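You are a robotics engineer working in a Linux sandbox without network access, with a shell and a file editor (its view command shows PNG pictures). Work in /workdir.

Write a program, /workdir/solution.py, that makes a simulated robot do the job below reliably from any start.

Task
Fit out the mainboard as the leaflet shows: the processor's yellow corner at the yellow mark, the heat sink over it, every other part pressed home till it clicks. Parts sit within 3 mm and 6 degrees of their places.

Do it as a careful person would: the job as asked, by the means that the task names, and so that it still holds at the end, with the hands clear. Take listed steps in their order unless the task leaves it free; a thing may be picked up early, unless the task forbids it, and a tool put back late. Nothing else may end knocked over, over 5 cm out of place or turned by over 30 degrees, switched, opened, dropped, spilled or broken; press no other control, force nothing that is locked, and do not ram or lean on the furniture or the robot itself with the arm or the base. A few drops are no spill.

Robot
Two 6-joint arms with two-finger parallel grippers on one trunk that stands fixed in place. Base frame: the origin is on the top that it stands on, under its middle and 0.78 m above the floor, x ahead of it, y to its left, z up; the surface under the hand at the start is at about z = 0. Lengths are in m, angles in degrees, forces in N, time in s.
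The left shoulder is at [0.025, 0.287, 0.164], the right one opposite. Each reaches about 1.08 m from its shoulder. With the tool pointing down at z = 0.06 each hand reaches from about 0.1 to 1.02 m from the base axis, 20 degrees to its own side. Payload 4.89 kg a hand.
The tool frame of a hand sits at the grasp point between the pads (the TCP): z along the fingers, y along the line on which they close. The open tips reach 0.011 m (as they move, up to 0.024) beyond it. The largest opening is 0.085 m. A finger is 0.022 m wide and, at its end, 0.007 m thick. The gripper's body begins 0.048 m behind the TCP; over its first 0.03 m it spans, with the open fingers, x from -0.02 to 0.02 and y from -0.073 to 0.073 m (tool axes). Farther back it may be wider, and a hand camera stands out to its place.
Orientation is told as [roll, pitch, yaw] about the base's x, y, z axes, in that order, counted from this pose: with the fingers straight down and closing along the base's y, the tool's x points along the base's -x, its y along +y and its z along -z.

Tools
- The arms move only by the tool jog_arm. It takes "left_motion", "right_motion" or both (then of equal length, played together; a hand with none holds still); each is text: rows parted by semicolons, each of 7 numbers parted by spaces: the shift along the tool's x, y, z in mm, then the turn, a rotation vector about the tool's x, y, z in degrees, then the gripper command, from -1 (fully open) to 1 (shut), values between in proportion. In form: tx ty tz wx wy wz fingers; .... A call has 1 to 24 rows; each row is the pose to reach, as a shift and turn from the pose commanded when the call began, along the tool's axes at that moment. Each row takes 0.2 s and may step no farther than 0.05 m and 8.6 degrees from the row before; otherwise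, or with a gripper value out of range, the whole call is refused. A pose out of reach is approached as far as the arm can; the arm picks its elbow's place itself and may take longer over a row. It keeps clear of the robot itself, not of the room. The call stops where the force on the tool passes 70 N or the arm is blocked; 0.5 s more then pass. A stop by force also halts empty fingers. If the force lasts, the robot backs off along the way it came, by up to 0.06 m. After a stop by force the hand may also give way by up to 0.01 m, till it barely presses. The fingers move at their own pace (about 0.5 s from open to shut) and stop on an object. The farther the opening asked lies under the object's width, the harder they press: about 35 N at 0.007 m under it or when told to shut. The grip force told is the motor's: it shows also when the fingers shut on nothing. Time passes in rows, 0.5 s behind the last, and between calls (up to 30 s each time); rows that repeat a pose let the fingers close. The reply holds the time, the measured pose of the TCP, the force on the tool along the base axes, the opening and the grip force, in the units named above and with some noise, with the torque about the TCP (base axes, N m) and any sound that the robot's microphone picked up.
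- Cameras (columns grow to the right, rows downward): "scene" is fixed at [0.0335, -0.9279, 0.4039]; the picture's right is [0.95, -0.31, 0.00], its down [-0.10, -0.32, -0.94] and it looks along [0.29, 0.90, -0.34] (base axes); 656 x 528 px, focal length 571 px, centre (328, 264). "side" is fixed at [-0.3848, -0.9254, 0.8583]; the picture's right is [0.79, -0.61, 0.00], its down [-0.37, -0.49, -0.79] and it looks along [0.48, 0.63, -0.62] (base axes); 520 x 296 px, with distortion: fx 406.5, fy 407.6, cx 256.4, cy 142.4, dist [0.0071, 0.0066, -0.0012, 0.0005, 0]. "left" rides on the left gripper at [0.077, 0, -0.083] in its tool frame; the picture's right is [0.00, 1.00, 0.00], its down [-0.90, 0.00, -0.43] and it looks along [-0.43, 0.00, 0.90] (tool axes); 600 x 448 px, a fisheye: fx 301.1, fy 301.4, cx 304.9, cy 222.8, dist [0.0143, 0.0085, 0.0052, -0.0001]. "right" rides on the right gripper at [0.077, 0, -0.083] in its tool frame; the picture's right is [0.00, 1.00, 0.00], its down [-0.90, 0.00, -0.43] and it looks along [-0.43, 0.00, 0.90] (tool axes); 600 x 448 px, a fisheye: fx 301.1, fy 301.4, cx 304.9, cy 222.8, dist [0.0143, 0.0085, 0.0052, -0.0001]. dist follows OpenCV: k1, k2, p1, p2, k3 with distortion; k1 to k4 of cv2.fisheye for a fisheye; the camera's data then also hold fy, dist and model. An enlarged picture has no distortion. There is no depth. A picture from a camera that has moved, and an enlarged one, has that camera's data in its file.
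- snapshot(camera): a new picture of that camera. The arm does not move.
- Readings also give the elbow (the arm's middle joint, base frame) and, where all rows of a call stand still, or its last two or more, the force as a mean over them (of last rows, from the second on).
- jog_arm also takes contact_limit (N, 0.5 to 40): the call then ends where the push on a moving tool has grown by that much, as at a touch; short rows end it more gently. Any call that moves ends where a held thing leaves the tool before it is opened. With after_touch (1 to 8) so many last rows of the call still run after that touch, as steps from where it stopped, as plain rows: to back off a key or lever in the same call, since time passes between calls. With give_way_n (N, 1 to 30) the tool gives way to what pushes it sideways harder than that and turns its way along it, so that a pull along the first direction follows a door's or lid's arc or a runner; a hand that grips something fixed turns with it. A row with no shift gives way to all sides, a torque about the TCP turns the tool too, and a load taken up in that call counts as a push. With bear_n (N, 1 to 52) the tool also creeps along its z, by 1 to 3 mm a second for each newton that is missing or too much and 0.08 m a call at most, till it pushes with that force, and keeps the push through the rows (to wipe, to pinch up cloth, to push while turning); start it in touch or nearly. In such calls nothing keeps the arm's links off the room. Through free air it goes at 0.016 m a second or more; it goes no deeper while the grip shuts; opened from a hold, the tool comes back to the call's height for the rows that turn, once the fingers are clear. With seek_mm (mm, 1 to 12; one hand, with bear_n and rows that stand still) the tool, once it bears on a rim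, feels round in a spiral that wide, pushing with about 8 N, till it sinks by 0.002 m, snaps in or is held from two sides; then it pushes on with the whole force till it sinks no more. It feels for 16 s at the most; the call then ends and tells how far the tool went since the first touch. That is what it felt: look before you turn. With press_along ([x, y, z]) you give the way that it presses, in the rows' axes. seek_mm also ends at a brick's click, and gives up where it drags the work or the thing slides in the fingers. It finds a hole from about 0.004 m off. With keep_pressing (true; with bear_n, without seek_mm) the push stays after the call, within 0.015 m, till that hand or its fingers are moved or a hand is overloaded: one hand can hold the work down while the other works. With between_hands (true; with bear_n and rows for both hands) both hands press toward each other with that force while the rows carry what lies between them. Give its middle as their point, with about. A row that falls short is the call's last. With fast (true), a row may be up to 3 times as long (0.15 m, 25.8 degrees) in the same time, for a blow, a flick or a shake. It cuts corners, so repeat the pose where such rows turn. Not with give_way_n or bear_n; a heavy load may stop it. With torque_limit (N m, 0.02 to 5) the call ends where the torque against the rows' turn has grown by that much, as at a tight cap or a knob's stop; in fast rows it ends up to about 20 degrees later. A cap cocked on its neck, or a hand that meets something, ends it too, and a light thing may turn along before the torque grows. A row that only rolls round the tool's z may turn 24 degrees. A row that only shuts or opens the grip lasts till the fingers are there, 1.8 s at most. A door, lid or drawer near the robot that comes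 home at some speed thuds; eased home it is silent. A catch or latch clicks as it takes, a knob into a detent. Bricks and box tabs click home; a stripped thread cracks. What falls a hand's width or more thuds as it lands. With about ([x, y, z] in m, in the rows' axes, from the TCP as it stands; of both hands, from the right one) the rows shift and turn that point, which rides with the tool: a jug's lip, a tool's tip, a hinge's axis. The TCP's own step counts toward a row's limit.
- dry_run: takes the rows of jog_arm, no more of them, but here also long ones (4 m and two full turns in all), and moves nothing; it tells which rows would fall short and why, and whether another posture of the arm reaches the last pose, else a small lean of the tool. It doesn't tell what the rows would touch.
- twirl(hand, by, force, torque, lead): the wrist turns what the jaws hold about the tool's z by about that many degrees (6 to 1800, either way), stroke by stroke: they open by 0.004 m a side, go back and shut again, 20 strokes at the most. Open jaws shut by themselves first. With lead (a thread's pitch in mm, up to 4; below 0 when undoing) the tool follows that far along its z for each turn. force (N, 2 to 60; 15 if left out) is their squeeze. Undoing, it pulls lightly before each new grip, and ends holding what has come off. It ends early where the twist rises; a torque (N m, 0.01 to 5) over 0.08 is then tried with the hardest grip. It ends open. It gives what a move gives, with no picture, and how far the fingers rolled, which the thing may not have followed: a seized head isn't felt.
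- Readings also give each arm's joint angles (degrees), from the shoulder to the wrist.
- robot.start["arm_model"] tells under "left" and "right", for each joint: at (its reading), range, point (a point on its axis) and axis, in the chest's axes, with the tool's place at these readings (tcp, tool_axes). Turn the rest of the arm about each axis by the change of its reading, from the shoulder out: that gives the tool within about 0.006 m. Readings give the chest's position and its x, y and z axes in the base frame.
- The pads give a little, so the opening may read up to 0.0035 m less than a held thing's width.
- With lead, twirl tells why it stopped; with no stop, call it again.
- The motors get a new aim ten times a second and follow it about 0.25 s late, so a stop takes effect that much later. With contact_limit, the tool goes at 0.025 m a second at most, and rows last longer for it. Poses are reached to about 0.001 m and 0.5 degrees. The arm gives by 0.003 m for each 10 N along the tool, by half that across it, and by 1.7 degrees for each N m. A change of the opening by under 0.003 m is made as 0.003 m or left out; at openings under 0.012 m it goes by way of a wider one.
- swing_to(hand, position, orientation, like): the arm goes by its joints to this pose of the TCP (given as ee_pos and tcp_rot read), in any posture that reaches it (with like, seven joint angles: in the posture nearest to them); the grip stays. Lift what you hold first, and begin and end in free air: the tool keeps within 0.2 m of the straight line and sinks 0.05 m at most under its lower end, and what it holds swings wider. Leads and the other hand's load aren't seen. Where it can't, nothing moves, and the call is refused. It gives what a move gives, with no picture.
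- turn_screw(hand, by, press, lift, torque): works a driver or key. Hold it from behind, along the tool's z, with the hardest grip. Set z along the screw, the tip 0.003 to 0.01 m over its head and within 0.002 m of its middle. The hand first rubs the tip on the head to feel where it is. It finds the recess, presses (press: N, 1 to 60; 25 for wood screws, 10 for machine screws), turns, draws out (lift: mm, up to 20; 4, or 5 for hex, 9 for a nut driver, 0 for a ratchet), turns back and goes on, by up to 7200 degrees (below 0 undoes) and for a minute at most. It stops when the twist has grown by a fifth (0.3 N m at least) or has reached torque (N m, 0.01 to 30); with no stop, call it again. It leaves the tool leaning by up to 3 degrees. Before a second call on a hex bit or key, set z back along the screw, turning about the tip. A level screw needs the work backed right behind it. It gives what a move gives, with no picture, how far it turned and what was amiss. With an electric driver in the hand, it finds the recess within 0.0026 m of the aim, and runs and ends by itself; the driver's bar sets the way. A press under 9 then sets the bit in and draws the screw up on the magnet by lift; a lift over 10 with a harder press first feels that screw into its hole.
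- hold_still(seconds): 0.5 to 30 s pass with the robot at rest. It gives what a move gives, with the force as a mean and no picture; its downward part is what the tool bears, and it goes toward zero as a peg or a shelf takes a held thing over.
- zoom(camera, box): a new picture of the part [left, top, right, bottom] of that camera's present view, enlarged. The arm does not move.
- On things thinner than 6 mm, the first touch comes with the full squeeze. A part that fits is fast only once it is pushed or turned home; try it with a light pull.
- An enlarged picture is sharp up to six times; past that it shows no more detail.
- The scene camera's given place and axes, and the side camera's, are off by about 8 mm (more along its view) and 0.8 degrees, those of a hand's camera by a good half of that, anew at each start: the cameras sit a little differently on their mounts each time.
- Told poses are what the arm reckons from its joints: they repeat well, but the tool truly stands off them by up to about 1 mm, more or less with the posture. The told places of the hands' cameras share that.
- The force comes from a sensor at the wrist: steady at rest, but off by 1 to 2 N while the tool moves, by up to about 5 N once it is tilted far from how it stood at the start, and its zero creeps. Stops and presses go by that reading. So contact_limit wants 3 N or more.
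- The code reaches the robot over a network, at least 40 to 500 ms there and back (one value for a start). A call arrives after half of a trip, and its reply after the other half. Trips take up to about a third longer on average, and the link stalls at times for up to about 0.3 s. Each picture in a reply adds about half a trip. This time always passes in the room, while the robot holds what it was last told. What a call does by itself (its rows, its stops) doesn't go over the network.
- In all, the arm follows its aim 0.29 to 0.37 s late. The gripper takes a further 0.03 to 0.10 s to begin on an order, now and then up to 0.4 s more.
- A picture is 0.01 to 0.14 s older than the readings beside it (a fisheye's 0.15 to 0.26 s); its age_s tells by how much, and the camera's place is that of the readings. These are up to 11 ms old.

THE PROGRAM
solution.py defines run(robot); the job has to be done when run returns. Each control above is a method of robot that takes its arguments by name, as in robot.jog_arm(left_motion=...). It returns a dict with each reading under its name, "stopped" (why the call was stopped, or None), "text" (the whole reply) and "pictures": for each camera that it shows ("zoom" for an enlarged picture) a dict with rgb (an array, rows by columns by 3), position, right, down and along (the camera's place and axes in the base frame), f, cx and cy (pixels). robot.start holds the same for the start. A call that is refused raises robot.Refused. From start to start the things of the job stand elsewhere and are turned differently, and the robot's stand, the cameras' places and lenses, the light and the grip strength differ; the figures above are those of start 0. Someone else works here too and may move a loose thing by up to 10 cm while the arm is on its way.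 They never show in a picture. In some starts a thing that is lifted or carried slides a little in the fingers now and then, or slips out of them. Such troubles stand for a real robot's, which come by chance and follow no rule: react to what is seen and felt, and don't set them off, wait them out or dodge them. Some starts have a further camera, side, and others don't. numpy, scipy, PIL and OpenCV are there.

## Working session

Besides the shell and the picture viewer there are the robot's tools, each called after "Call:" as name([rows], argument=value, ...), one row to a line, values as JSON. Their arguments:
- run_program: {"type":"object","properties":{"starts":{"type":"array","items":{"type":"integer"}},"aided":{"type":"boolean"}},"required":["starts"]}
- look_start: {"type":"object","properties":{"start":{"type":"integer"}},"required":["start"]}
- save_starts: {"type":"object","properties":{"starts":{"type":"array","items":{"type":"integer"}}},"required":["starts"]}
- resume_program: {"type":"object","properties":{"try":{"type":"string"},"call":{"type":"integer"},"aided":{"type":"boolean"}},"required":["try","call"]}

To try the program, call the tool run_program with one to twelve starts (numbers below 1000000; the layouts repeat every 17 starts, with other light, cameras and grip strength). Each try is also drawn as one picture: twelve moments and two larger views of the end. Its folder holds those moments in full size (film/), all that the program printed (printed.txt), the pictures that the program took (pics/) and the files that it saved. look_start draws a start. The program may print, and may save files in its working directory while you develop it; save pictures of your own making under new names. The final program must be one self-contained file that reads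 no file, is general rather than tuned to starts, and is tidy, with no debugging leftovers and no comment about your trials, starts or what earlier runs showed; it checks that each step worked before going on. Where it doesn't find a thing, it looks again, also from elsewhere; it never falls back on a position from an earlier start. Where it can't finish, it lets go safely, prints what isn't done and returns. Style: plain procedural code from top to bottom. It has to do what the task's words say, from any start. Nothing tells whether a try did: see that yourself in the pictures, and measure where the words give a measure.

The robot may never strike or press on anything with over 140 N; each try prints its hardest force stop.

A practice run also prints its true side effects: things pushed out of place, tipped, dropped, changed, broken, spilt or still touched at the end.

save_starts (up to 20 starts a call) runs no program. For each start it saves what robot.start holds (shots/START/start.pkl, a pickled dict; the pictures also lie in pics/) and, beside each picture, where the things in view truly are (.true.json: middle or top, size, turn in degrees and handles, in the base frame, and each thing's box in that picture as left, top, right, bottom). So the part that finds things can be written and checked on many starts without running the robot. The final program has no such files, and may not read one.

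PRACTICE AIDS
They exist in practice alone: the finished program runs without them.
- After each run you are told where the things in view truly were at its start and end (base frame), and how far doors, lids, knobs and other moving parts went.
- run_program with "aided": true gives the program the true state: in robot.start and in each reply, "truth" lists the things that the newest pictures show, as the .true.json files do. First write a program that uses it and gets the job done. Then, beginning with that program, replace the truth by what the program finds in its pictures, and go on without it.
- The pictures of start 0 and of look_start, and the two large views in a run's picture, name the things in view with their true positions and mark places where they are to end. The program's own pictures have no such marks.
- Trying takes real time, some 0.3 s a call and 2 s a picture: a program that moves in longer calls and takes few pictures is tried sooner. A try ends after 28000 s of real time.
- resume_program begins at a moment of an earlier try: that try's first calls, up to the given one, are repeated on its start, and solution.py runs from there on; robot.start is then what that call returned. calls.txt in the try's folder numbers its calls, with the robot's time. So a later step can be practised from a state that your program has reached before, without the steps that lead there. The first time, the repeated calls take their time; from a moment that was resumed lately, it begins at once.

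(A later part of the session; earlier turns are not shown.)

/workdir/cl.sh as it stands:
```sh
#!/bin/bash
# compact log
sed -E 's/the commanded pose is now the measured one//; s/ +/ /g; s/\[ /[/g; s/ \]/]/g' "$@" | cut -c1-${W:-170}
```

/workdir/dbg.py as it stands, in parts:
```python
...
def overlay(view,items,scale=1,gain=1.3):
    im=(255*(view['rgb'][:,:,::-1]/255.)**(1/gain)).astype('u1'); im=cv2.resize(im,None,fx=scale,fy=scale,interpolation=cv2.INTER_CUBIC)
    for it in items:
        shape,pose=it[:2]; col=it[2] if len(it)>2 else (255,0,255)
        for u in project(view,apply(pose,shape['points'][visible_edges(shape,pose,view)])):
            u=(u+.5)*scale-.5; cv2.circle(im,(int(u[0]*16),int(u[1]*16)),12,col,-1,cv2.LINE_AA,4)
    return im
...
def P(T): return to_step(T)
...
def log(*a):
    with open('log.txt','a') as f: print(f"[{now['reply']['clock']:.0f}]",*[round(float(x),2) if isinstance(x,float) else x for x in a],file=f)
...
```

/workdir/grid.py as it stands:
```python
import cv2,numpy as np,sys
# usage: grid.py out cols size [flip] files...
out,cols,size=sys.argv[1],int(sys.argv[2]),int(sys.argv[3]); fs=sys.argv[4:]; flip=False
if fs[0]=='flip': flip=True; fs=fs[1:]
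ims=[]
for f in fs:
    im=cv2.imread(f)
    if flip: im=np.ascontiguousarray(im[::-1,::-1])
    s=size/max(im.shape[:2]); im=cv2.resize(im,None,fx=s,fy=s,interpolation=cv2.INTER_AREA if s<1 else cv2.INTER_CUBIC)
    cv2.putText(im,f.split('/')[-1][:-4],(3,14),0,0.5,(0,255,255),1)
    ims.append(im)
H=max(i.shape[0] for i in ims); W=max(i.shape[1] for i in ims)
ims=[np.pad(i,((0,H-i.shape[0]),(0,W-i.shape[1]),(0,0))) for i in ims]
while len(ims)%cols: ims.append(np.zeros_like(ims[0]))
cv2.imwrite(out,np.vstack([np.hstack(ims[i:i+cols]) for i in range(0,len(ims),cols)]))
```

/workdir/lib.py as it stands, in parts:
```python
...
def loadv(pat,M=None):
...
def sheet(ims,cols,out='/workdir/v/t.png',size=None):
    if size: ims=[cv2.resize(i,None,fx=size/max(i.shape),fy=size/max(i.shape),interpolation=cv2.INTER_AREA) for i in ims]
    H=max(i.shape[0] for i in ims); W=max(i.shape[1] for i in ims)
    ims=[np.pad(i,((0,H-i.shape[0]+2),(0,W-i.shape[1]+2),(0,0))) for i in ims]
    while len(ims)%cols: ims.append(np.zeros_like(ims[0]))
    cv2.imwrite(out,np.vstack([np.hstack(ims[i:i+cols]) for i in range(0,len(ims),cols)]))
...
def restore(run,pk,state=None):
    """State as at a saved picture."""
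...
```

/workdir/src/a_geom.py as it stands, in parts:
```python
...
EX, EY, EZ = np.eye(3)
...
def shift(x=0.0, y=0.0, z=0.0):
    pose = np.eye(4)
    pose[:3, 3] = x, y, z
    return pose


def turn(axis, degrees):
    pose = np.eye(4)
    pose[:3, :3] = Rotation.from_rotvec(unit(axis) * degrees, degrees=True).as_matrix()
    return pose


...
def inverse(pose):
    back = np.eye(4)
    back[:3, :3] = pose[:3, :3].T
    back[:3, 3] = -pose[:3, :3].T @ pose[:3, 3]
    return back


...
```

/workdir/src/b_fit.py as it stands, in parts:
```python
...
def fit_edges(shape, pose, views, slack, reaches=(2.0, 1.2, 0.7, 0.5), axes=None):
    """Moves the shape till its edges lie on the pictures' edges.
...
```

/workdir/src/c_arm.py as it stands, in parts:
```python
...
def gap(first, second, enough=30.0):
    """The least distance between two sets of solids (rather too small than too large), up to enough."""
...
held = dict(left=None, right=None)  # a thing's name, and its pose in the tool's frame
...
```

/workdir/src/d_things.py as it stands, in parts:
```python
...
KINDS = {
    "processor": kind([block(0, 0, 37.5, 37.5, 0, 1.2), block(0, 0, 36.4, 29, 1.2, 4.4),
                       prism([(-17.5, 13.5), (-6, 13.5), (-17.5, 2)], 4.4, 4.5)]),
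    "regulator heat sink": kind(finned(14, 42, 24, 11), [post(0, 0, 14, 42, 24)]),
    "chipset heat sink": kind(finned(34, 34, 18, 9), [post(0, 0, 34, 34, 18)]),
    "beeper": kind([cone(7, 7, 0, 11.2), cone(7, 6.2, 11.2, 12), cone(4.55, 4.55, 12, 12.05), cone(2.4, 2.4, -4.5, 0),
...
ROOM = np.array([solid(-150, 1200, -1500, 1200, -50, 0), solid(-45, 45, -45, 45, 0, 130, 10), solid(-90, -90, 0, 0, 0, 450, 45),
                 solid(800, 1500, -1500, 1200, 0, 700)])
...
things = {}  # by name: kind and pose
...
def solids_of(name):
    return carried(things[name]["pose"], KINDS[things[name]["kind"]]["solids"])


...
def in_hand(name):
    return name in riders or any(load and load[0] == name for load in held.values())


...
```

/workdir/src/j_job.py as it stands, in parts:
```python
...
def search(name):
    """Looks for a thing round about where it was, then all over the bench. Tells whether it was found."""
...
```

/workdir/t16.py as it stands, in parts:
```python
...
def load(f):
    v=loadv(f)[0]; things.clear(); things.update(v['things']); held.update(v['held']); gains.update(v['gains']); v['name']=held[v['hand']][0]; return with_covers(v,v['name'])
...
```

View /workdir/v/t.png

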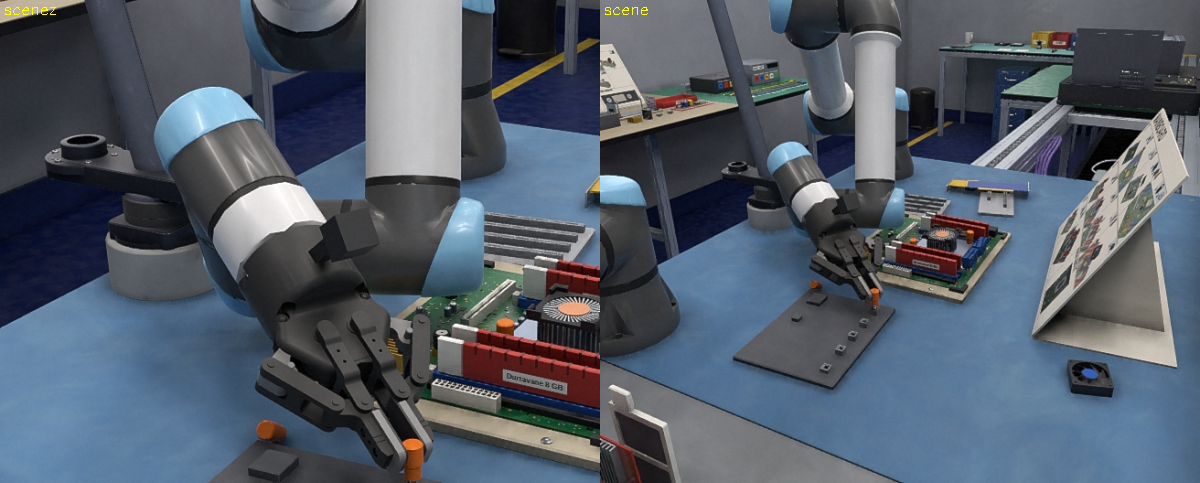

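```bash
cd /workdir && grep -l -E "leant|something outside" runs/*/log.txt runs/*/printed.txt 2>/dev/null; cat > t22.py <<'E'
exec(open('lib.py').read())
best={k:[] for k in range(7)}
for f in glob.glob('runs/02[3-9]_start*/*.pkl')+glob.glob('runs/03[01]_start*/*.pkl'):
    if not re.search(r'_(ref|hand_\w+a|seat_\w+a)\.pkl',f): continue
    v=pickle.load(open(f,'rb')); things.clear(); things.update(v['things']); held.update(v['held'])
    A=v['arms'][:7] if v['hand']=='right' else v['arms'][7:]
    around=np.vstack([ROOM[:1]]+[solids_of(n) for n in things if not in_hand(n)])
    for k in range(2,7): best[k].append((round(float(gap(A[k][None],around,150)+A[k][15]),0),f[5:-4]))
for k in range(2,7):
    b=sorted(best[k]); print(k,len(b),b[:7])
E
python3 t22.py
```

```text
runs/031_start43/log.txt
runs/032_start43/printed.txt
2 1577 [(212.0, '023_start5/003_ref'), (212.0, '023_start5/004_hand_processora'), (212.0, '023_start5/005_seat_boarda'), (212.0, '023_start5/009_ref'), (212.0, '023_start5/010_hand_regulator2a'), (212.0, '023_start5/011_seat_boarda'), (212.0, '023_start5/015_ref')]
3 1577 [(79.0, '028_start9/063_ref'), (82.0, '024_start12/142_ref'), (82.0, '031_start43/162_seat_traya'), (82.0, '031_start43/163_hand_pin2a'), (83.0, '031_start43/158_seat_traya'), (83.0, '031_start43/159_hand_pin2a'), (83.0, '031_start43/160_seat_traya')]
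4 1577 [(70.0, '028_start9/063_ref'), (71.0, '024_start12/142_ref'), (81.0, '031_start43/162_seat_traya'), (81.0, '031_start43/163_hand_pin2a'), (82.0, '031_start43/158_seat_traya'), (82.0, '031_start43/159_hand_pin2a'), (82.0, '031_start43/160_seat_traya')]
5 1577 [(71.0, '023_start5/179_ref'), (71.0, '024_start15/041_ref'), (74.0, '030_start33/045_ref'), (78.0, '024_start15/045_ref'), (80.0, '031_start40/032_hand_regulator1a'), (82.0, '025_start26/156_ref'), (83.0, '031_start43/187_ref')]
6 1577 [(65.0, '023_start5/179_ref'), (71.0, '024_start15/041_ref'), (72.0, '024_start15/045_ref'), (74.0, '025_start26/156_ref'), (74.0, '030_start33/045_ref'), (75.0, '031_start43/187_ref'), (85.0, '031_start34/031_ref')]
```

```bash
cd /workdir && sed -n '/PLAN coin cell/,$p' runs/031_start36/log.txt | W=200 ./cl.sh | head -75
```

```text
[688] == PLAN coin cell left (1, 0, 1) cost 2.19 to board [-129. -26. 17. 0. 0. 180.] cpu 119
[708] 069_pre_coincell moved [-0.3 0.1 -0.1 -0. 0. 0.1] score 0.79 TRUE- [-0. -0.1 0.8] tilt 0
[714] down [280. -279.2 38.] F [0.3 0.8 0.4] w 34.5 
[715] shut [280. -279.4 37.8] F [0.6 0.9 0.8] w 20.1 
[718] lifted [280.5 -279.5 62.4] F [0.2 0.8 -0.1] w 20.1 
[718] note load 0.7
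[723] 071_seat_board moved [0.2 -0.2 0. 0. -0. -0.1] score 0.56
[723] note slid [-0. 0. 0. -0. -0.2 0.] 0.86 856
[723] 072_hand_coincell moved [0.3 0. 0.2 0. -0.3 -0.] score 0.57 TRUE- [-0.1 0.4 0.5] tilt 5 before TRUE- [0.2 0.4 0.7] tilt 5
[729] touch [266.2 -25.7 44.2] F [0.4 0.8 1.9] w 20.1 touch [-0.2 -0. 4.2 0.1 0.2 0.2]
[731] open [266.1 -25.7 44.1] F [0.6 0.8 1.1] w 27.3 
[740] 073_seated_coincell moved [0.2 -0.3 -4.1 0.1 -0.1 -0.1] score 0.35 TRUE- [7.3 -4. 2.3] tilt 14
[740] note offset [0.45 -0.25 0.08 -0.04 -0.26 0.]
[745] tips [266.3 -26.8 46.7] F [0.1 0.6 2.] w 0.0 touch 
[746] shut [266.3 -26.7 46.7] F [0.3 0.7 1.6] w 0.0 
[748] press [265.8 -26.5 45.2] F [-6.2 3.4 33.7] w 0.0 
[752] press [265.7 -26.3 45.] F [-6.7 -0.8 40.8] w 0.0 
[755] press [265.5 -25.8 44.6] F [-8.6 -4.3 49.3] w 0.0 
[759] note mending left [3.57 0.95 19.69 0.2 1.8 -0.2]
[767] 074_seated_coincell moved [-0.1 0.1 -0.2 -0. 0.3 -0.] score 0.33 TRUE- [6.4 -4.1 2.5] tilt 13
[767] note offset [0.33 -0.19 -0.14 -0.07 -0. 0.]
[772] tips [266.7 -26.1 46.5] F [-0.2 1.3 2.4] w 0.0 touch 
[773] shut [266.7 -26. 46.5] F [-0.1 1.4 2.] w 0.0 
[775] press [266.6 -26. 44.9] F [-6. 3. 31.] w 0.0 
[779] press [266.6 -25.8 44.6] F [-5. 2.5 43.5] w 0.0 
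[782] press [266.6 -25.5 44.5] F [-3.4 -1. 49.3] w 0.0 
[786] note mending left [2.33 4.11 19.56 -1.1 1.3 -0.01]
[794] 075_seated_coincell moved [0. -1. -1.4 -0.2 0.1 0.2] score 0.36 TRUE- [7.4 -3. 4.] tilt 14
[794] note offset [0.34 -1.25 -1.56 -0.3 0.06 -0.]
[801] 076_close_coincell 2 [1.18, 1.16, 1.15] at [273.3 -29.5 21.6] up [0. 0. 1.] x [-0.92 -0.39 0.] TRUE- [0.7 -0.5 -0.6] tilt 14
[801] == PLAN coin cell left (1, 0, 0) cost 3.26 to board [-129. -26. 17. 0. 0. -15.] cpu 124
[806] 077_pre_coincell moved [0. -0.2 -0. -0. -0. 0.] score 0.75 TRUE- [0.7 -0.2 -0.6] tilt 14
[811] down [273.2 -29.2 43.8] F [0.4 0.9 0.4] w 33.6 
[813] note mending left [-0.32 -1.47 -6.58 0.23 -0.14 -0.02]
[814] !! jog left fell short [] [274. -32. 51.] []
[814] shut [273.7 -31.5 50.6] F [-4.8 -2.2 31.3] w 5.7 
[818] note mending left [1.46 3.8 17.5 0. 0. 0.]
[820] note TROUBLE coin cell missed
[827] 078_close_coincell 2 [0.97, 0.92, 0.88] at [271.2 -41.4 18.3] up [-0.11 -0.57 0.81] x [-0.27 -0.77 -0.58] TRUE- [-0.2 0.4 -0.3] tilt 34
[827] note no move coin cell
[864] 079_close_coincell 2 [0.92, 0.9, 0.51] at [270.9 -41.5 18.1] up [-0.19 -0.56 0.81] x [0.02 0.82 0.57] TRUE- [0.1 0.5 -0.1] tilt 34
[864] note no move coin cell
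[900] 080_close_coincell 2 [0.89, 0.87, 0.43] at [271.3 -41.5 18.9] up [-0.14 -0.57 0.81] x [0.11 0.8 0.59] TRUE- [-0.3 0.5 -0.9] tilt 34
[900] == PLAN coin cell left (1, 15, 0) cost 5.61 to board [-129. -26. 17. 0. 0. 45.] cpu 197
[912] 081_pre_coincell moved [-0.1 -0.1 -0.2 -0. 0. -0.] score 0.85 TRUE- [-0.2 0.7 -0.8] tilt 34
[917] blocked [271.9 -55.8 60.8] F [-1.4 1.9 2.3] w 24.0 touch 
[918] note TROUBLE coin cell something in the way
[926] 082_close_coincell 2 [1.08, 1.03, 0.98] at [271.1 -41.3 18.6] up [-0.13 -0.57 0.81] x [0.44 0.7 0.56] TRUE- [-0.1 0.3 -0.6] tilt 34
[926] == PLAN coin cell left (1, -15, 1) cost 5.61 to board [-129. -26. 17. -0. -0. -135.] cpu 202
[935] 083_pre_coincell moved [0.1 -0.1 -0.1 -0. -0. -0.] score 0.88 TRUE- [-0.2 0.4 -0.6] tilt 34
[940] blocked [272.3 -55.7 60.8] F [-1.1 2. 2.] w 24.3 touch 
[942] note TROUBLE coin cell something in the way
[949] 084_close_coincell 2 [1.03, 0.92, 0.91] at [271.1 -41.2 18.7] up [-0.13 -0.57 0.81] x [-0.43 -0.71 -0.56] TRUE- [-0.1 0.2 -0.7] tilt 34
[949] == PLAN coin cell left (1, 15, 1) cost 5.61 to board [-129. -26. 17. 0. 0. 45.] cpu 207
[960] 085_pre_coincell moved [0.1 -0.2 -0. 0.1 -0. -0.1] score 0.89 TRUE- [-0.1 0.5 -0.6] tilt 34
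[960] note TROUBLE coin cell not where it was
[969] 086_close_coincell 2 [0.84, 0.8, 0.72] at [271.4 -41.7 18.2] up [-0.14 -0.54 0.83] x [0.43 0.72 0.54] TRUE- [-0.4 0.7 -0.2] tilt 34
[969] == PLAN coin cell left (1, -15, 0) cost 5.61 to board [-129. -26. 17. -0. -0. -135.] cpu 212
[980] 087_pre_coincell moved [-0.1 -0.1 -0. 0. -0. -0.] score 0.80 TRUE- [-0.3 0.8 -0.2] tilt 34
[984] blocked [271.7 -54.1 60.5] F [-1.3 2.1 2.8] w 24.0 touch 
[986] note TROUBLE coin cell something in the way
[993] 088_close_coincell 2 [1.06, 1.05, 1.04] at [271.3 -41.4 18.5] up [-0.14 -0.57 0.81] x [-0.37 -0.73 -0.58] TRUE- [-0.3 0.4 -0.5] tilt 34
[993] == PLAN coin cell right (1, 15, 0) cost 5.61 to board [-129. -26. 17. 0. 0. 45.] cpu 217
[1018] 089_pre_coincell moved [-0.4 0.1 -0. -0. -0. -0.] score 0.89 TRUE- [0.1 0.3 -0.4] tilt 34
[1023] blocked [271.9 -54.6 60.2] F [-0.2 -0.1 0.4] w 24.0 touch 
[1024] note TROUBLE coin cell something in the way
[1032] 090_close_coincell 2 [0.94, 0.89, 0.88] at [270.5 -42.7 18.7] up [-0.04 -0.42 0.91] x [-0.09 -0.9 -0.42] TRUE- [0.5 0.7 -0.7] tilt 33
[1032] == PLAN coin cell right (1, 0, 1) cost 5.70 to board [-129. -26. 17. 0. 0. 75.] cpu 224
[1043] 091_pre_coincell moved [0.2 -0.3 0. 0. -0. 0.] score 0.72 TRUE- [0.3 1.1 -0.7] tilt 33
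[1048] blocked [270.9 -49.2 44.4] F [-1.8 -1. 0.7] w 24.9 touch 
[1050] note TROUBLE coin cell something in the way
[1056] 092_close_coincell 2 [1.06, 1.06, 1.06] at [271.3 -42.6 18.] up [-0.14 -0.55 0.83] x [-0.16 -0.81 -0.56] TRUE- [-0.3 0.6 0.] tilt 33
[1056] note no move coin cell
```

```bash
cd /workdir && cat > t23.py <<'E'
import glob,re,collections,numpy as np
S=collections.defaultdict(list)
for f in sorted(glob.glob('runs/0[23]*_start*/log.txt')):
    L=[re.sub(r'\s+',' ',l) for l in open(f)]
    for i,l in enumerate(L):
        m=re.search(r'_seated_([a-z]+)\d? .*score (\S+)',l)
        if m: S[m.group(1)].append(float(m.group(2)))
        if 'PLAN coin cell' in l and 'to board' in l and f>'runs/023':
            seg=L[i:i+14]; g=lambda t,p:next((re.search(p,x).group(1) for x in seg if t in x and re.search(p,x)),'')
            print(f[5:-8],re.search(r'cost (\S+)',l).group(1),'|',g('_hand_',r'TRUE- (\[.*?\] tilt \d+)'),'|',g('touch',r'(\[[^\[]*\]) $'),'|',g('_seated_',r'score (.*)'))
for k,v in S.items(): print(k,len(v),np.percentile(v,[0,5,20,50,90]).round(2))
E
python3 t23.py | cut -c1-140
```

```text
023_start5 2.19 | [-0.4 -0.4 1.2] tilt 0 | [0.1 0.7 3.6 0.3 0.2 0. ] | 0.87 TRUE- [-0.7 0. 0.6] tilt 0 
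024_start12 2.19 | [-0.1 -0.5 0.7] tilt 2 | [ 0.9 0.2 4.4 0.2 -0.2 -0.1] | 0.86 TRUE- [-0.5 -0.4 -0.3] tilt 0 
024_start13 2.19 | [0.3 0.4 0.8] tilt 4 | [ 0.4 -0.3 3.9 0.2 -0. -0. ] | 0.88 TRUE- [-0. -0.3 0.6] tilt 0 
024_start14 2.19 | [-0.1 0.3 0.1] tilt 2 | [-0.1 -0.3 2.9 0. -0. 0.2] | 0.87 TRUE- [-0.6 -0.2 -0.2] tilt 0 
024_start15 2.19 | [-0. 0.1 -0.3] tilt 3 | [0.1 0.1 3.1 0. 0. 0.1] | 0.87 TRUE- [-0.1 0.8 0.1] tilt 0 
025_start16 2.19 | [-0.5 -0.1 0.3] tilt 6 | [ 0. 0.3 4.3 -0.1 0.1 0.1] | 0.88 TRUE- [-0.8 0.5 0.4] tilt 0 
025_start24 2.19 | [0.1 0.2 0.1] tilt 3 | [-0.2 -0.4 4.2 -0.1 0.3 -0. ] | 0.84 TRUE- [-0.3 0.4 -0.1] tilt 0 
025_start26 2.19 | [-0.7 1. 0.9] tilt 5 |  | 
025_start26 2.19 | [-0.7 1. 0.9] tilt 5 | [-1. -0.8 3.5 -0. 0. -0.2] | 0.86 TRUE- [-0.4 0.4 -0.1] tilt 0 
025_start29 2.19 | [-0.3 0.6 0.8] tilt 4 | [ 0.5 -0.7 3.2 -0.3 -0.1 0.2] | 0.83 TRUE- [0.5 0.3 0.5] tilt 0 
030_start10 2.19 | [-0.6 0.7 1.6] tilt 7 | [ 0.8 0.9 4.6 0.2 0.1 -0.3] | 0.86 TRUE- [-0.7 -0.5 0.1] tilt 0 
030_start11 2.19 | [ 0.5 -0.7 1.4] tilt 2 | [ 0.1 -0.2 4.3 -0.1 -0.1 -0. ] | 
030_start11 2.19 | [ 0.5 -0.7 1.4] tilt 2 | [ 0.1 -0.2 4.3 -0.1 -0.1 -0. ] | 0.83 TRUE- [ 1.5 -0.3 0.2] tilt 0 
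030_start20 2.19 | [-0.7 -0.4 0.4] tilt 2 | [-0.3 0. 3.7 0.1 0. -0. ] | 0.86 TRUE- [-0.1 -0.9 0.2] tilt 0 
030_start33 2.19 | [-1.3 -0.4 1.2] tilt 6 | [-0.3 -0.2 4.7 -0.1 0. 0.2] | 0.85 TRUE- [-0.6 0.4 -0.4] tilt 0 
031_start34 2.19 | [ 0.1 -0.1 -0. ] tilt 5 | [ 0.4 -0.3 3.5 -0. -0. -0. ] | 0.86 TRUE- [-0.6 -0.1 -0.2] tilt 0 
031_start35 2.19 | [-0. -0.3 0.8] tilt 2 | [-0.3 0.4 3.9 0. 0.1 -0.3] | 0.84 TRUE- [0.6 0.4 0.3] tilt 0 
031_start36 2.19 | [-0.1 0.4 0.5] tilt 5 | [-0.2 -0. 4.2 0.1 0.2 0.2] | 0.35 TRUE- [ 7.3 -4. 2.3] tilt 14 
031_start36 3.26 |  |  | 
031_start36 5.61 |  |  | 
031_start36 5.61 |  |  | 
031_start36 5.61 |  |  | 
031_start36 5.61 |  |  | 
031_start36 5.61 |  |  | 
031_start36 5.70 |  |  | 
031_start38 2.19 | [-0.4 -0.2 0.9] tilt 2 | [-0.3 0.9 2.7 -0.1 0.2 -0.2] | 0.85 TRUE- [-0.2 0.5 0.2] tilt 0 
031_start39 2.19 | [ 0.3 -0.1 0.8] tilt 2 | [ 0.7 -0.3 4.6 0.3 -0.1 -0.1] | 0.83 TRUE- [ 0.1 -0.2 0.1] tilt 0 
031_start40 2.19 | [ 0.6 -0. 0.7] tilt 4 | [ 0.5 -0.4 3.2 0.2 -0.3 -0.2] | 0.83 TRUE- [-0.1 0.3 -0.2] tilt 0 
031_start42 2.19 | [-0.6 0. 1.2] tilt 2 | [ 0.7 0.4 3.6 -0. -0. -0. ] | 0.84 TRUE- [ 0.3 0.5 -0.3] tilt 0 
031_start43 2.19 | [-0.5 1.6 1.1] tilt 6 | [ 0.1 0.6 4.3 0.3 -0.1 -0.2] | 0.86 TRUE- [-0.3 -0.1 -0.6] tilt 0 
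yellowcard 50 [0.29 0.56 0.69 0.73 0.77]
bluecard 36 [0.2  0.4  0.54 0.61 0.65]
processor 46 [0.58 0.66 0.72 0.76 0.8 ]
regulator 51 [0.64 0.74 0.81 0.84 0.87]
stick 97 [0.31 0.57 0.61 0.64 0.68]
chipset 26 [0.78 0.8  0.83 0.85 0.87]
coincell 53 [0.33 0.58 0.83 0.85 0.88]
round 21 [0.54 0.54 0.62 0.66 0.7 ]
pin 80 [0.52 0.61 0.63 0.67 0.7 ]
fan 20 [0.59 0.67 0.72 0.79 0.81]
beeper 25 [0.66 0.78 0.82 0.85 0.89]
```

```bash
cd /workdir && sed -n '/PLAN blue card/,$p' runs/031_start40/log.txt | W=170 ./cl.sh | head -64
```

```text
[2090] == PLAN blue card left (1, 80, 0) cost 4.67 to None [579. 410. 12. -68. -71. -71.] cpu 263
[2097] 211_pre_bluecard moved [0.9 -0.1 -0.1 0.1 0.3 0.1] score 0.53
[2102] down [590.2 304.9 28.7] F [-1.6 -0.2 -0.6] w 16.0 
[2104] shut [590.3 304.8 28.7] F [-1.9 0.2 -0.7] w 2.1 
[2106] lifted [589.7 305. 53.9] F [-1.9 -0.4 -2.7] w 2.1 
[2106] note load 2.0
[2106] 213_seat_holder moved [0.3 0.3 -0.2 -0. -0. -0.] score 0.41
[2112] note slid [0.3 -0.1 2.8 -0. 0.3 0.] 0.27 282
[2112] 214_hand_bluecard moved [0.1 -0.5 -2.8 0. -0. 0.2] score 0.33
[2117] touch [657.8 483.5 29.] F [-1.4 -0.5 0.] w 2.1 touch [-1.9 0.1 -0.4 0. -0. 0.]
[2119] open [657.8 483.5 28.9] F [-1.6 -0.2 -0.7] w 12.0 
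[2128] 215_close_bluecard 2 [0.93, 0.93, 0.93] at [584.5 445. 6.8] up [0. 1. 0.01] x [-0.04 -0.01 1.]
[2128] == PLAN blue card left (1, 30, 1) cost 4.79 to board [-95. 47. 14. 0. 0. 0.] cpu 266
[2136] 216_pre_bluecard moved [0.6 0.7 -0.2 -0. 0.1 0.1] score 0.65
[2141] down [658.5 493. 25.6] F [-0.1 -0.6 -0.3] w 16.3 
[2142] shut [658.4 492.6 25.6] F [-0.7 -0.3 0.3] w 2.1 
[2145] lifted [658.3 493.1 50.3] F [-0.5 -0.7 -1.6] w 2.1 
[2158] 218_seat_board moved [-0.2 -0. 0. -0. 0. 0.] score 0.58
[2175] note slid [0.2 0. 0. 0. -0. -0.1] 0.18 265
[2175] 219_hand_bluecard moved [0.2 0. -0.2 0.1 0. 0.1] score 0.17
[2184] touch [258.8 76.9 98.8] F [-2.4 0. 1.] w 2.1 touch [-0.8 0.3 2.6 -0.2 0.1 -0.2]
[2185] open [258.8 76.9 98.8] F [-1.8 -0.1 0.4] w 12.0 
[2194] 220_seated_bluecard moved [1.3 -0.3 -1.3 0.1 -0.5 0.2] score 0.27
[2194] note offset [0.9 0.11 1.34 -0.06 -0.45 -0.01]
[2202] find blue card [0.33, 0.22, 0.22]
[2202] 221_close_bluecard 2 [0.33, 0.22, 0.22] at [244.1 3.3 50.6] up [-0.01 0. 1.] x [1. -0. 0.01]
[2202] note searching blue card 0
[2232] find blue card [0.51, 0.51, 0.24]
[2232] 226_close_bluecard 4 [0.51, 0.51, 0.24] at [235.6 1.4 48.6] up [-0.37 0. 0.93] x [-0.93 0.07 -0.37]
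[2249] 227_close_bluecard 2 [0.69, 0.44, 0.0] at [233.1 0.9 50.3] up [-0.3 0.07 0.95] x [-0.95 0.06 -0.31]
[2258] 228_close_bluecard 2 [0.68, 0.65, 0.0] at [233.5 1.2 50.5] up [-0.32 0.07 0.94] x [-0.94 0.06 -0.33]
[2258] == PLAN blue card right (1, -20, 1) cost 4.08 to board [-95. 47. 14. 0. 0. 0.] cpu 290
[2264] 229_pre_bluecard moved [-0.3 0. -0.1 0. -0.1 -0.5] score 0.32
[2264] note TROUBLE blue card not where it was
[2273] 230_close_bluecard 2 [0.69, 0.44, 0.14] at [234.4 1. 52.6] up [-0.4 0.02 0.91] x [-0.91 0.06 -0.4]
[2273] == PLAN blue card right (1, -10, 1) cost 4.11 to board [-95. 47. 14. 0. 0. 0.] cpu 295
[2282] 231_pre_bluecard moved [0.2 0.3 0. -0.1 0. 0.1] score 0.24
[2287] down [213.7 -70.7 96.9] F [-0.1 -1.4 -0.6] w 15.6 
[2288] shut [213.7 -70.7 96.9] F [-0.1 -1.5 -0.2] w 0.0 
[2292] note TROUBLE blue card missed
[2298] 232_close_bluecard 2 [0.67, 0.54, 0.14] at [234.3 0.2 51.8] up [-0.39 0.01 0.92] x [-0.92 0.06 -0.39]
[2298] == PLAN blue card right (1, -30, 1) cost 4.09 to board [-95. 47. 14. 0. 0. 0.] cpu 299
[2308] 233_pre_bluecard moved [0. -0.1 0. -0. 0. 0.5] score 0.32
[2313] down [221.4 -73.3 95.2] F [1. -0.8 -0.3] w 16.0 
[2314] shut [221. -73.2 94.9] F [0.7 -0.7 -0.4] w 0.0 
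[2318] note TROUBLE blue card missed
[2325] 234_close_bluecard 2 [0.77, 0.55, 0.0] at [234.6 0.3 49.2] up [-0.36 0.03 0.93] x [-0.93 0.06 -0.36]
[2325] == PLAN blue card right (1, 0, 1) cost 4.12 to board [-95. 47. 14. 0. 0. 0.] cpu 301
[2331] 235_pre_bluecard moved [-0.7 -0.3 -0.2 0. -0.1 0.1] score 0.40
[2336] down [211.6 -71.8 93.6] F [-0.2 -2. -0.6] w 15.6 
[2338] shut [211.7 -71.8 93.7] F [-0.3 -1.8 -0.5] w 0.0 
[2341] note TROUBLE blue card missed
[2348] 236_close_bluecard 2 [0.73, 0.6, 0.17] at [235.4 0.9 48.6] up [-0.38 0.02 0.92] x [-0.92 0.06 -0.38]
[2348] == PLAN blue card right (1, 0, 0) cost 4.12 to board [-95. 47. 14. 0. 0. 0.] cpu 304
[2362] 237_pre_bluecard moved [0.1 -0.4 -0. 0.1 0.1 0.2] score 0.29
[2368] down [212.9 -71.7 92.5] F [-0.7 -1.9 -0.2] w 16.0 
[2369] shut [212.9 -71.6 92.5] F [-0.7 -1.8 0.] w 0.0 
[2372] note TROUBLE blue card missed
[2380] 238_close_bluecard 2 [0.58, 0.55, 0.21] at [235.7 0.7 49.2] up [-0.37 0. 0.93] x [-0.93 0.08 -0.36]
[2380] == PLAN blue card right (1, -10, 0) cost 4.11 to board [-95. 47. 14. 0. 0. 0.] cpu 310
[2390] 239_pre_bluecard moved [-0.1 -0. 0. -0. 0. 0.2] score 0.33
[2395] down [215.7 -72.6 92.7] F [-0.1 -1. -0.9] w 16.0 
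[2397] shut [215.8 -72.6 92.9] F [0. -0.8 -0.9] w 0.0 
[2400] note TROUBLE blue card missed
```

```bash
cd /workdir/runs/031_start40 && python3 ../../grid.py ../../v/t.png 4 440 219_hand*.jpg 220_seated*.jpg 228_close*.jpg 231_pre*.jpg; cd /workdir; sed -n '/^\[2400\] note TROUBLE/,$p' runs/031_start40/log.txt | W=150 ./cl.sh | grep -v -E 'down|pre_' | head -40
```

```text
[2400] note TROUBLE blue card missed
[2407] 240_close_bluecard 2 [0.58, 0.52, 0.19] at [235.6 0.8 48.5] up [-0.36 0. 0.93] x [-0.93 0.08 -0.36]
[2407] == PLAN blue card right (1, 10, 0) cost 4.24 to board [-95. 47. 14. 0. 0. 0.] cpu 315
[2424] shut [208.7 -71.8 91.3] F [-0.5 -2.2 -0.4] w 0.0 
[2427] note TROUBLE blue card missed
[2435] 242_close_bluecard 2 [0.61, 0.61, 0.14] at [235.7 1.2 48.3] up [-0.36 0. 0.93] x [-0.93 0.08 -0.36]
[2435] == PLAN blue card right (1, -40, 1) cost 4.08 to board [-95. 47. 14. 0. 0. 0.] cpu 320
[2452] shut [225. -73. 89.2] F [1.3 -1.1 0.] w 0.0 
[2455] note TROUBLE blue card missed
[2462] 244_close_bluecard 2 [0.74, 0.44, 0.0] at [235.2 3.1 48.3] up [-0.38 0.01 0.92] x [-0.92 0.05 -0.38]
[2462] == PLAN blue card left (1, -20, 1) cost 4.08 to board [-95. 47. 14. 0. 0. 0.] cpu 322
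[2476] note TROUBLE blue card not where it was
[2485] 246_close_bluecard 2 [0.67, 0.57, 0.29] at [235.8 2.5 49.9] up [-0.41 0.01 0.91] x [-0.91 0.05 -0.41]
[2485] == PLAN blue card left (1, -10, 1) cost 4.11 to board [-95. 47. 14. 0. 0. 0.] cpu 328
[2502] shut [215.9 -69.8 93.5] F [-2.1 1. -1.6] w 0.0 
[2505] note TROUBLE blue card missed
[2513] 248_close_bluecard 2 [0.71, 0.56, 0.2] at [235.9 2.9 47.6] up [-0.39 0.01 0.92] x [-0.92 0.05 -0.39]
[2513] == PLAN blue card left (1, -30, 1) cost 4.09 to board [-95. 47. 14. 0. 0. 0.] cpu 330
[2527] shut [223.5 -70.4 90.9] F [-2. 0.7 -0.8] w 0.0 
[2530] note TROUBLE blue card missed
[2537] 250_close_bluecard 2 [0.73, 0.72, 0.12] at [236.1 2.8 48.2] up [-0.4 0.02 0.91] x [-0.91 0.05 -0.4]
[2537] == PLAN blue card left (1, 0, 1) cost 4.12 to board [-95. 47. 14. 0. 0. 0.] cpu 333
[2552] shut [212.8 -69.6 92.] F [-1.9 0.6 -1.5] w 0.0 
[2555] note TROUBLE blue card missed
[2562] 252_close_bluecard 2 [0.69, 0.66, 0.23] at [235.9 3. 47.9] up [-0.38 0.01 0.92] x [-0.92 0.05 -0.38]
[2562] == PLAN blue card left (1, 0, 0) cost 4.12 to board [-95. 47. 14. 0. 0. 0.] cpu 339
[2586] shut [214. -69.3 91.7] F [-1.8 0.4 -1.4] w 0.0 
[2589] note TROUBLE blue card missed
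[2596] 254_close_bluecard 2 [0.64, 0.62, 0.24] at [236.1 3.1 48.4] up [-0.38 0.01 0.92] x [-0.92 0.05 -0.38]
[2596] == PLAN blue card left (1, -10, 0) cost 4.11 to board [-95. 47. 14. 0. 0. 0.] cpu 344
[2606] TIME LIMIT
```

View /workdir/v/t.png

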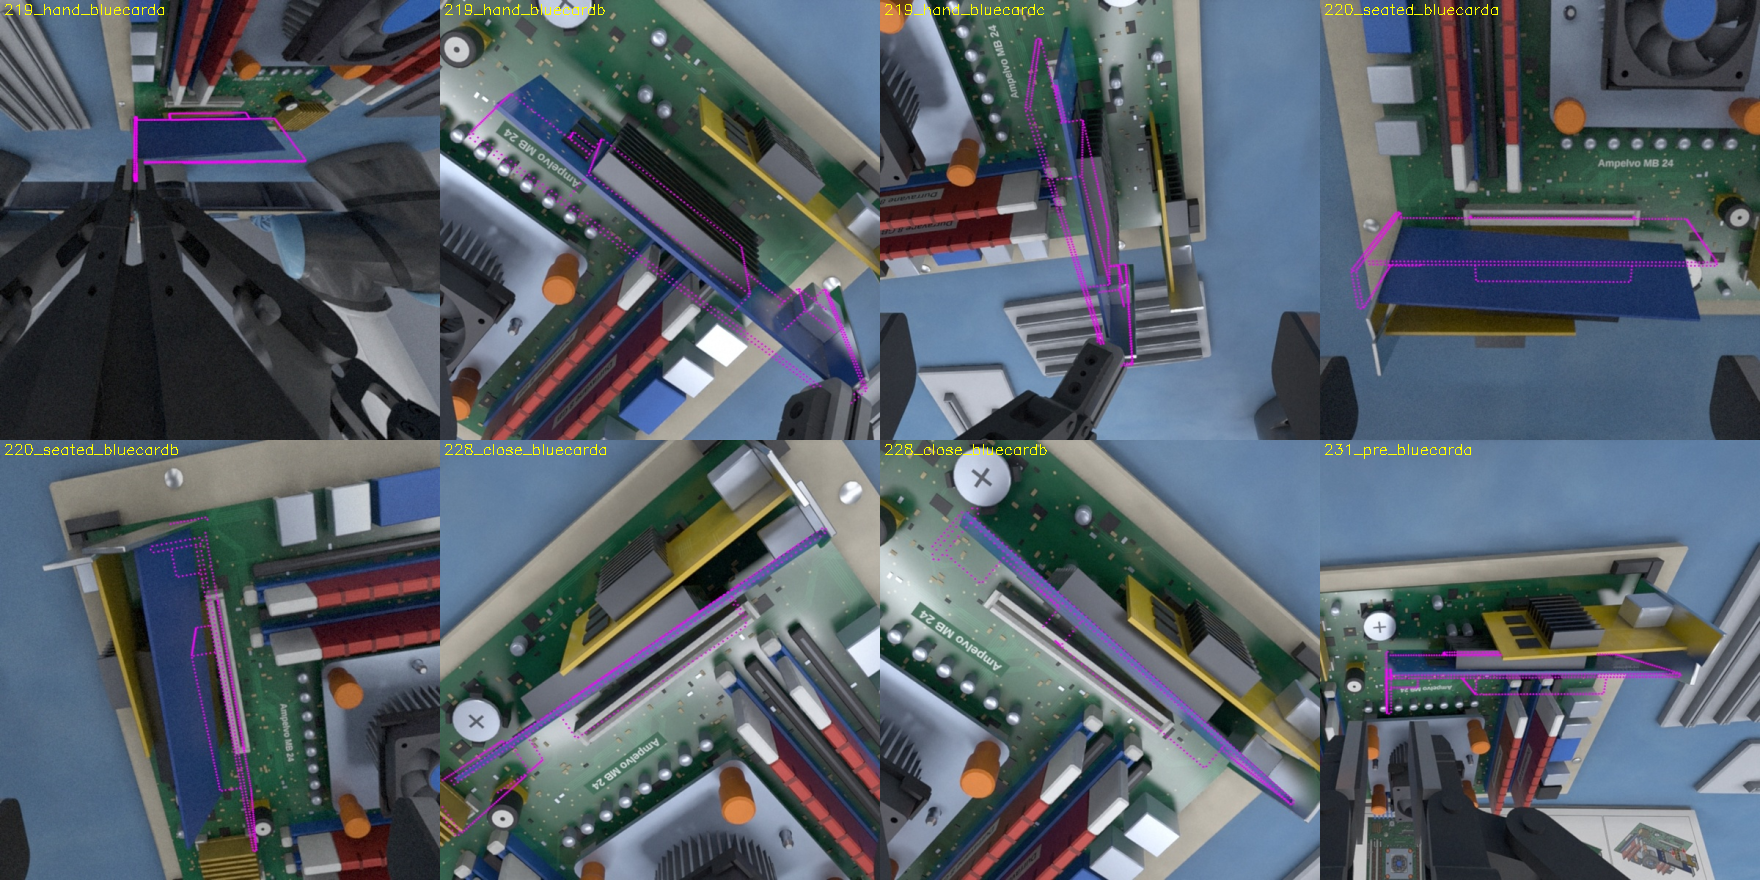

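```bash
cd /workdir && cat > t24.py <<'E'
exec(open('lib.py').read())
restore('031_start40','219_hand',17)
vs=loadv('runs/031_start40/219_hand*.pkl'); name='blue card'; held.update(vs[0]['held'])
tool=vs[0]['tool']; pads=tool@shift(z=15); before=things[name]['pose']; shape=KINDS[name]['shape']
res=[]; t=time.time()
for dr in (0,5,-5,10,-10,15,-15):
  for tw in (0,6,-6):
    for sw in (0,10,-10,20,-20,30,-30):
        s=pads@turn(EX,dr)@turn(EZ,tw)@turn(EY,sw)@inverse(pads)@before
        p,sc=fit_edges(shape,s,vs,(2,.5,2,3,3,3),(4,3,2,1.2,.7,.5),pads); res.append((round(sc,2),P(inverse(pads)@p@inverse(before)@pads).round(1),p))
res.sort(key=lambda r:-r[0]); print(time.time()-t)
for r in res[:6]: print(r[:2])
print(P(held['left'][1]), P(inverse(held['left'][1])), tool[:3,:3])
sheet([overlay(v,[(shape,res[0][2])]) for v in vs],3)
E
python3 t24.py; grep -h -E '_hand_(blue|yellow)' runs/0[23]*/log.txt | sed -E 's/.*score ([0-9.]+).*/\1/' | sort | uniq -c | awk '{printf "%s:%s ",$2,$1}'
```

```text
20.281429052352905
(np.float64(0.34), array([-0.5,  0.3,  3. ,  7.1,  0. ,  0.5]))
(np.float64(0.32), array([-0.4,  0. ,  3.3,  4.6,  0.2,  0. ]))
(np.float64(0.26), array([1. , 0.2, 2. , 7.9, 9.5, 2.2]))
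(np.float64(0.25), array([-2.1,  0.1,  0.9,  0.4,  0.2,  4.4]))
(np.float64(0.25), array([-2. , -0.3,  0.5, 14.4,  1.1, -6.9]))
(np.float64(0.24), array([-1. , -0.2,  1.9,  0.5,  0.1, -2.1]))
[ 32.68  79.3   75.89 173.92   0.   -46.37] [   9.44   79.3    82.09 -173.92   -0.     46.37] [[ 0.87 -0.01 -0.5 ]
 [-0.   -1.    0.01]
 [-0.5  -0.   -0.87]]
0.17:1 0.18:1 0.26:1 0.30:1 0.32:1 0.33:1 0.34:1 0.35:3 0.36:1 0.37:1 0.38:1 0.40:1 0.42:1 0.43:2 0.44:2 0.45:1 0.47:3 0.49:2 0.50:2 0.51:1 0.52:6 0.53:1 0.54:1 0.55:3 0.56:4 0.57:3 0.58:1 0.61:2 0.62:4 0.63:2 0.64:2 0.66:2 0.67:2 0.68:1 0.69:1 0.70:5 0.72:2 0.73:10 0.74:3 0.75:1 0.80:1 
```

View /workdir/v/t.png

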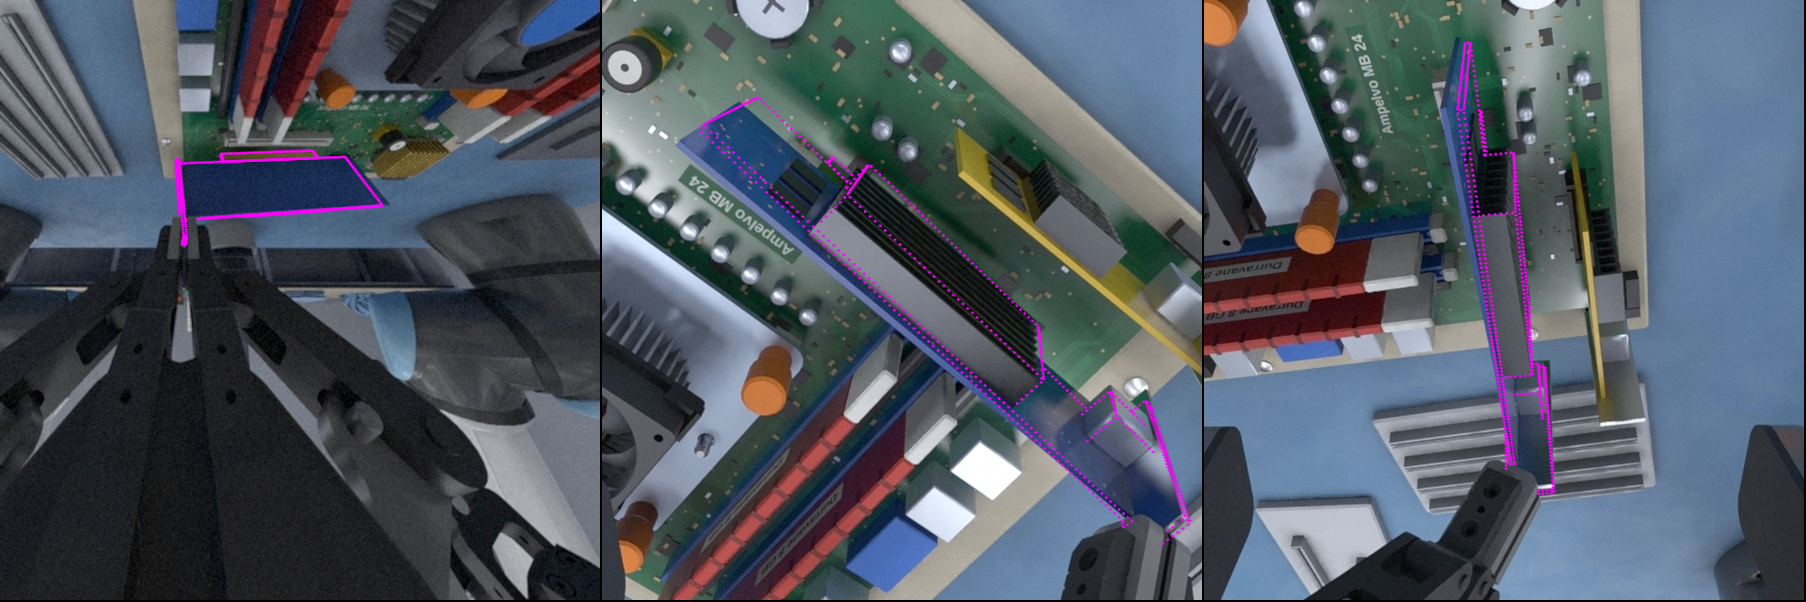

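```bash
cd /workdir && cat > t24.py <<'E'
exec(open('lib.py').read())
restore('031_start40','219_hand',17)
shape=KINDS['blue card']['shape']
for run,pk in (('031_start40','219'),('031_start40','214')):
  vs=loadv(f'runs/{run}/{pk}_hand*.pkl'); name='blue card'
  tool=vs[0]['tool']; pads=tool@shift(z=15); before=vs[0]['things'][name]['pose']
  for v in vs:
    res=[]
    for dr in np.arange(-3,14,1.5):
      for dn in (0,3,6):
        s=shift(z=-dn)@pads@turn(EX,dr)@inverse(pads)@before
        p,sc=fit_edges(shape,s,[v],(1,.2,1.2,1,3,.7),axes=pads); res.append((round(sc,2),P(inverse(pads)@p@inverse(before)@pads).round(1),p))
    res.sort(key=lambda r:-r[0]); print(v['file'][-20:],res[0][:2],res[3][:2])
E
python3 t24.py; for f in runs/0[23]*/log.txt; do d=$(dirname $f); grep -E '_hand_(blue|yellow)' $f | while read l; do k=$(echo "$l" | grep -oE '[0-9]{3}_hand_[a-z]+'); [ -f $d/${k}b.pkl ] && echo "${d#runs/} $l"; done; done | ./cl.sh | sort -t' ' -k12 | head -22
```

```text
9_hand_bluecarda.pkl (np.float64(0.38), array([ 0.3,  0. ,  0.1,  6.1, -0.7, -0.2])) (np.float64(0.36), array([ 1.6,  0.1,  2.9,  5.4, -1.9, -0. ]))
9_hand_bluecardb.pkl (np.float64(0.34), array([ 1.1,  0. ,  3. ,  4.4,  0.4, -0.3])) (np.float64(0.3), array([1.4, 0.1, 3.2, 5.6, 0.4, 0.1]))
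9_hand_bluecardc.pkl (np.float64(0.31), array([ 2.8,  0. ,  5.4,  7.3, -0.2, -0.1])) (np.float64(0.26), array([ 1.1,  0. ,  3.8,  4.5,  0.5, -0. ]))
4_hand_bluecarda.pkl (np.float64(0.37), array([ 0.2, -0. , -0. , -1. ,  0.4,  0.3])) (np.float64(0.27), array([ 0.8, -0.1,  3.2,  3. , -0.7,  0.5]))
031_start40 [2175] 219_hand_bluecard moved [0.2 0. -0.2 0.1 0. 0.1] score 0.17
031_start43 [1793] 227_hand_bluecard moved [-0.5 0.4 -0.6 0.5 -0. -0.3] score 0.26
025_start26 [2528] 217_hand_yellowcard moved [-0.3 0. 0.2 0. -0.4 -0.1] score 0.30
029_start9 [323] 027_hand_bluecard moved [0.1 0.1 -0.4 0.1 -1.8 -0.] score 0.35
031_start38 [1361] 176_hand_bluecard moved [-0. 0.7 -0.8 0.9 -0.1 -0.4] score 0.35
025_start26 [2555] 219_hand_yellowcard moved [4.4 0.7 -3.2 0.9 -7. -0.5] score 0.37
030_start20 [1453] 170_hand_bluecard moved [0.2 0.1 -0.9 0.2 -0.4 -0.2] score 0.43
025_start24 [1496] 181_hand_bluecard moved [-1.8 1. -2.5 1.5 0.9 -0.4] score 0.44
025_start29 [1395] 174_hand_bluecard moved [1.6 -0.4 -1.8 -0.4 -0.3 0.1] score 0.45
028_start9 [557] 065_hand_yellowcard moved [-0.4 0.8 -1.1 1.2 2. 0.1] score 0.47
031_start43 [1680] 212_hand_yellowcard moved [0.2 0.2 -0.5 0.2 -0.1 -0.3] score 0.49
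031_start39 [1886] 254_hand_yellowcard moved [0.5 0.1 0.7 0.1 0.2 -0.6] score 0.50
031_start34 [1837] 204_hand_bluecard moved [-1.6 0.3 -3.3 0.3 0.2 -0.5] score 0.52
031_start39 [1956] 261_hand_bluecard moved [-1.8 0.4 -0.9 0.5 -1.6 -0.7] score 0.53
030_start20 [1367] 163_hand_yellowcard moved [-0.4 0.7 -0.9 0.8 -0.4 -0.] score 0.55
031_start35 [1785] 200_hand_bluecard moved [0.4 0.6 -1. 0.6 -1.2 -0.3] score 0.55
030_start11 [1585] 163_hand_bluecard moved [0.5 0.4 -0.7 0.4 1.1 -0.4] score 0.56
025_start29 [1305] 166_hand_yellowcard moved [-1.6 0.3 -2.7 0.4 -0.5 -0.3] score 0.57
030_start11 [1489] 156_hand_yellowcard moved [0.3 -0.2 0.9 -0.2 0.2 -0.3] score 0.57
031_start35 [1644] 188_hand_yellowcard moved [0.5 -0.4 0.5 -0.4 0.4 -0.2] score 0.57
031_start34 [1534] 178_hand_yellowcard moved [0.3 -0.5 -0.4 -0.6 0. -0.5] score 0.58
025_start24 [1373] 169_hand_yellowcard moved [-0. -0.1 -1.1 0. 0. -0.3] score 0.62
```

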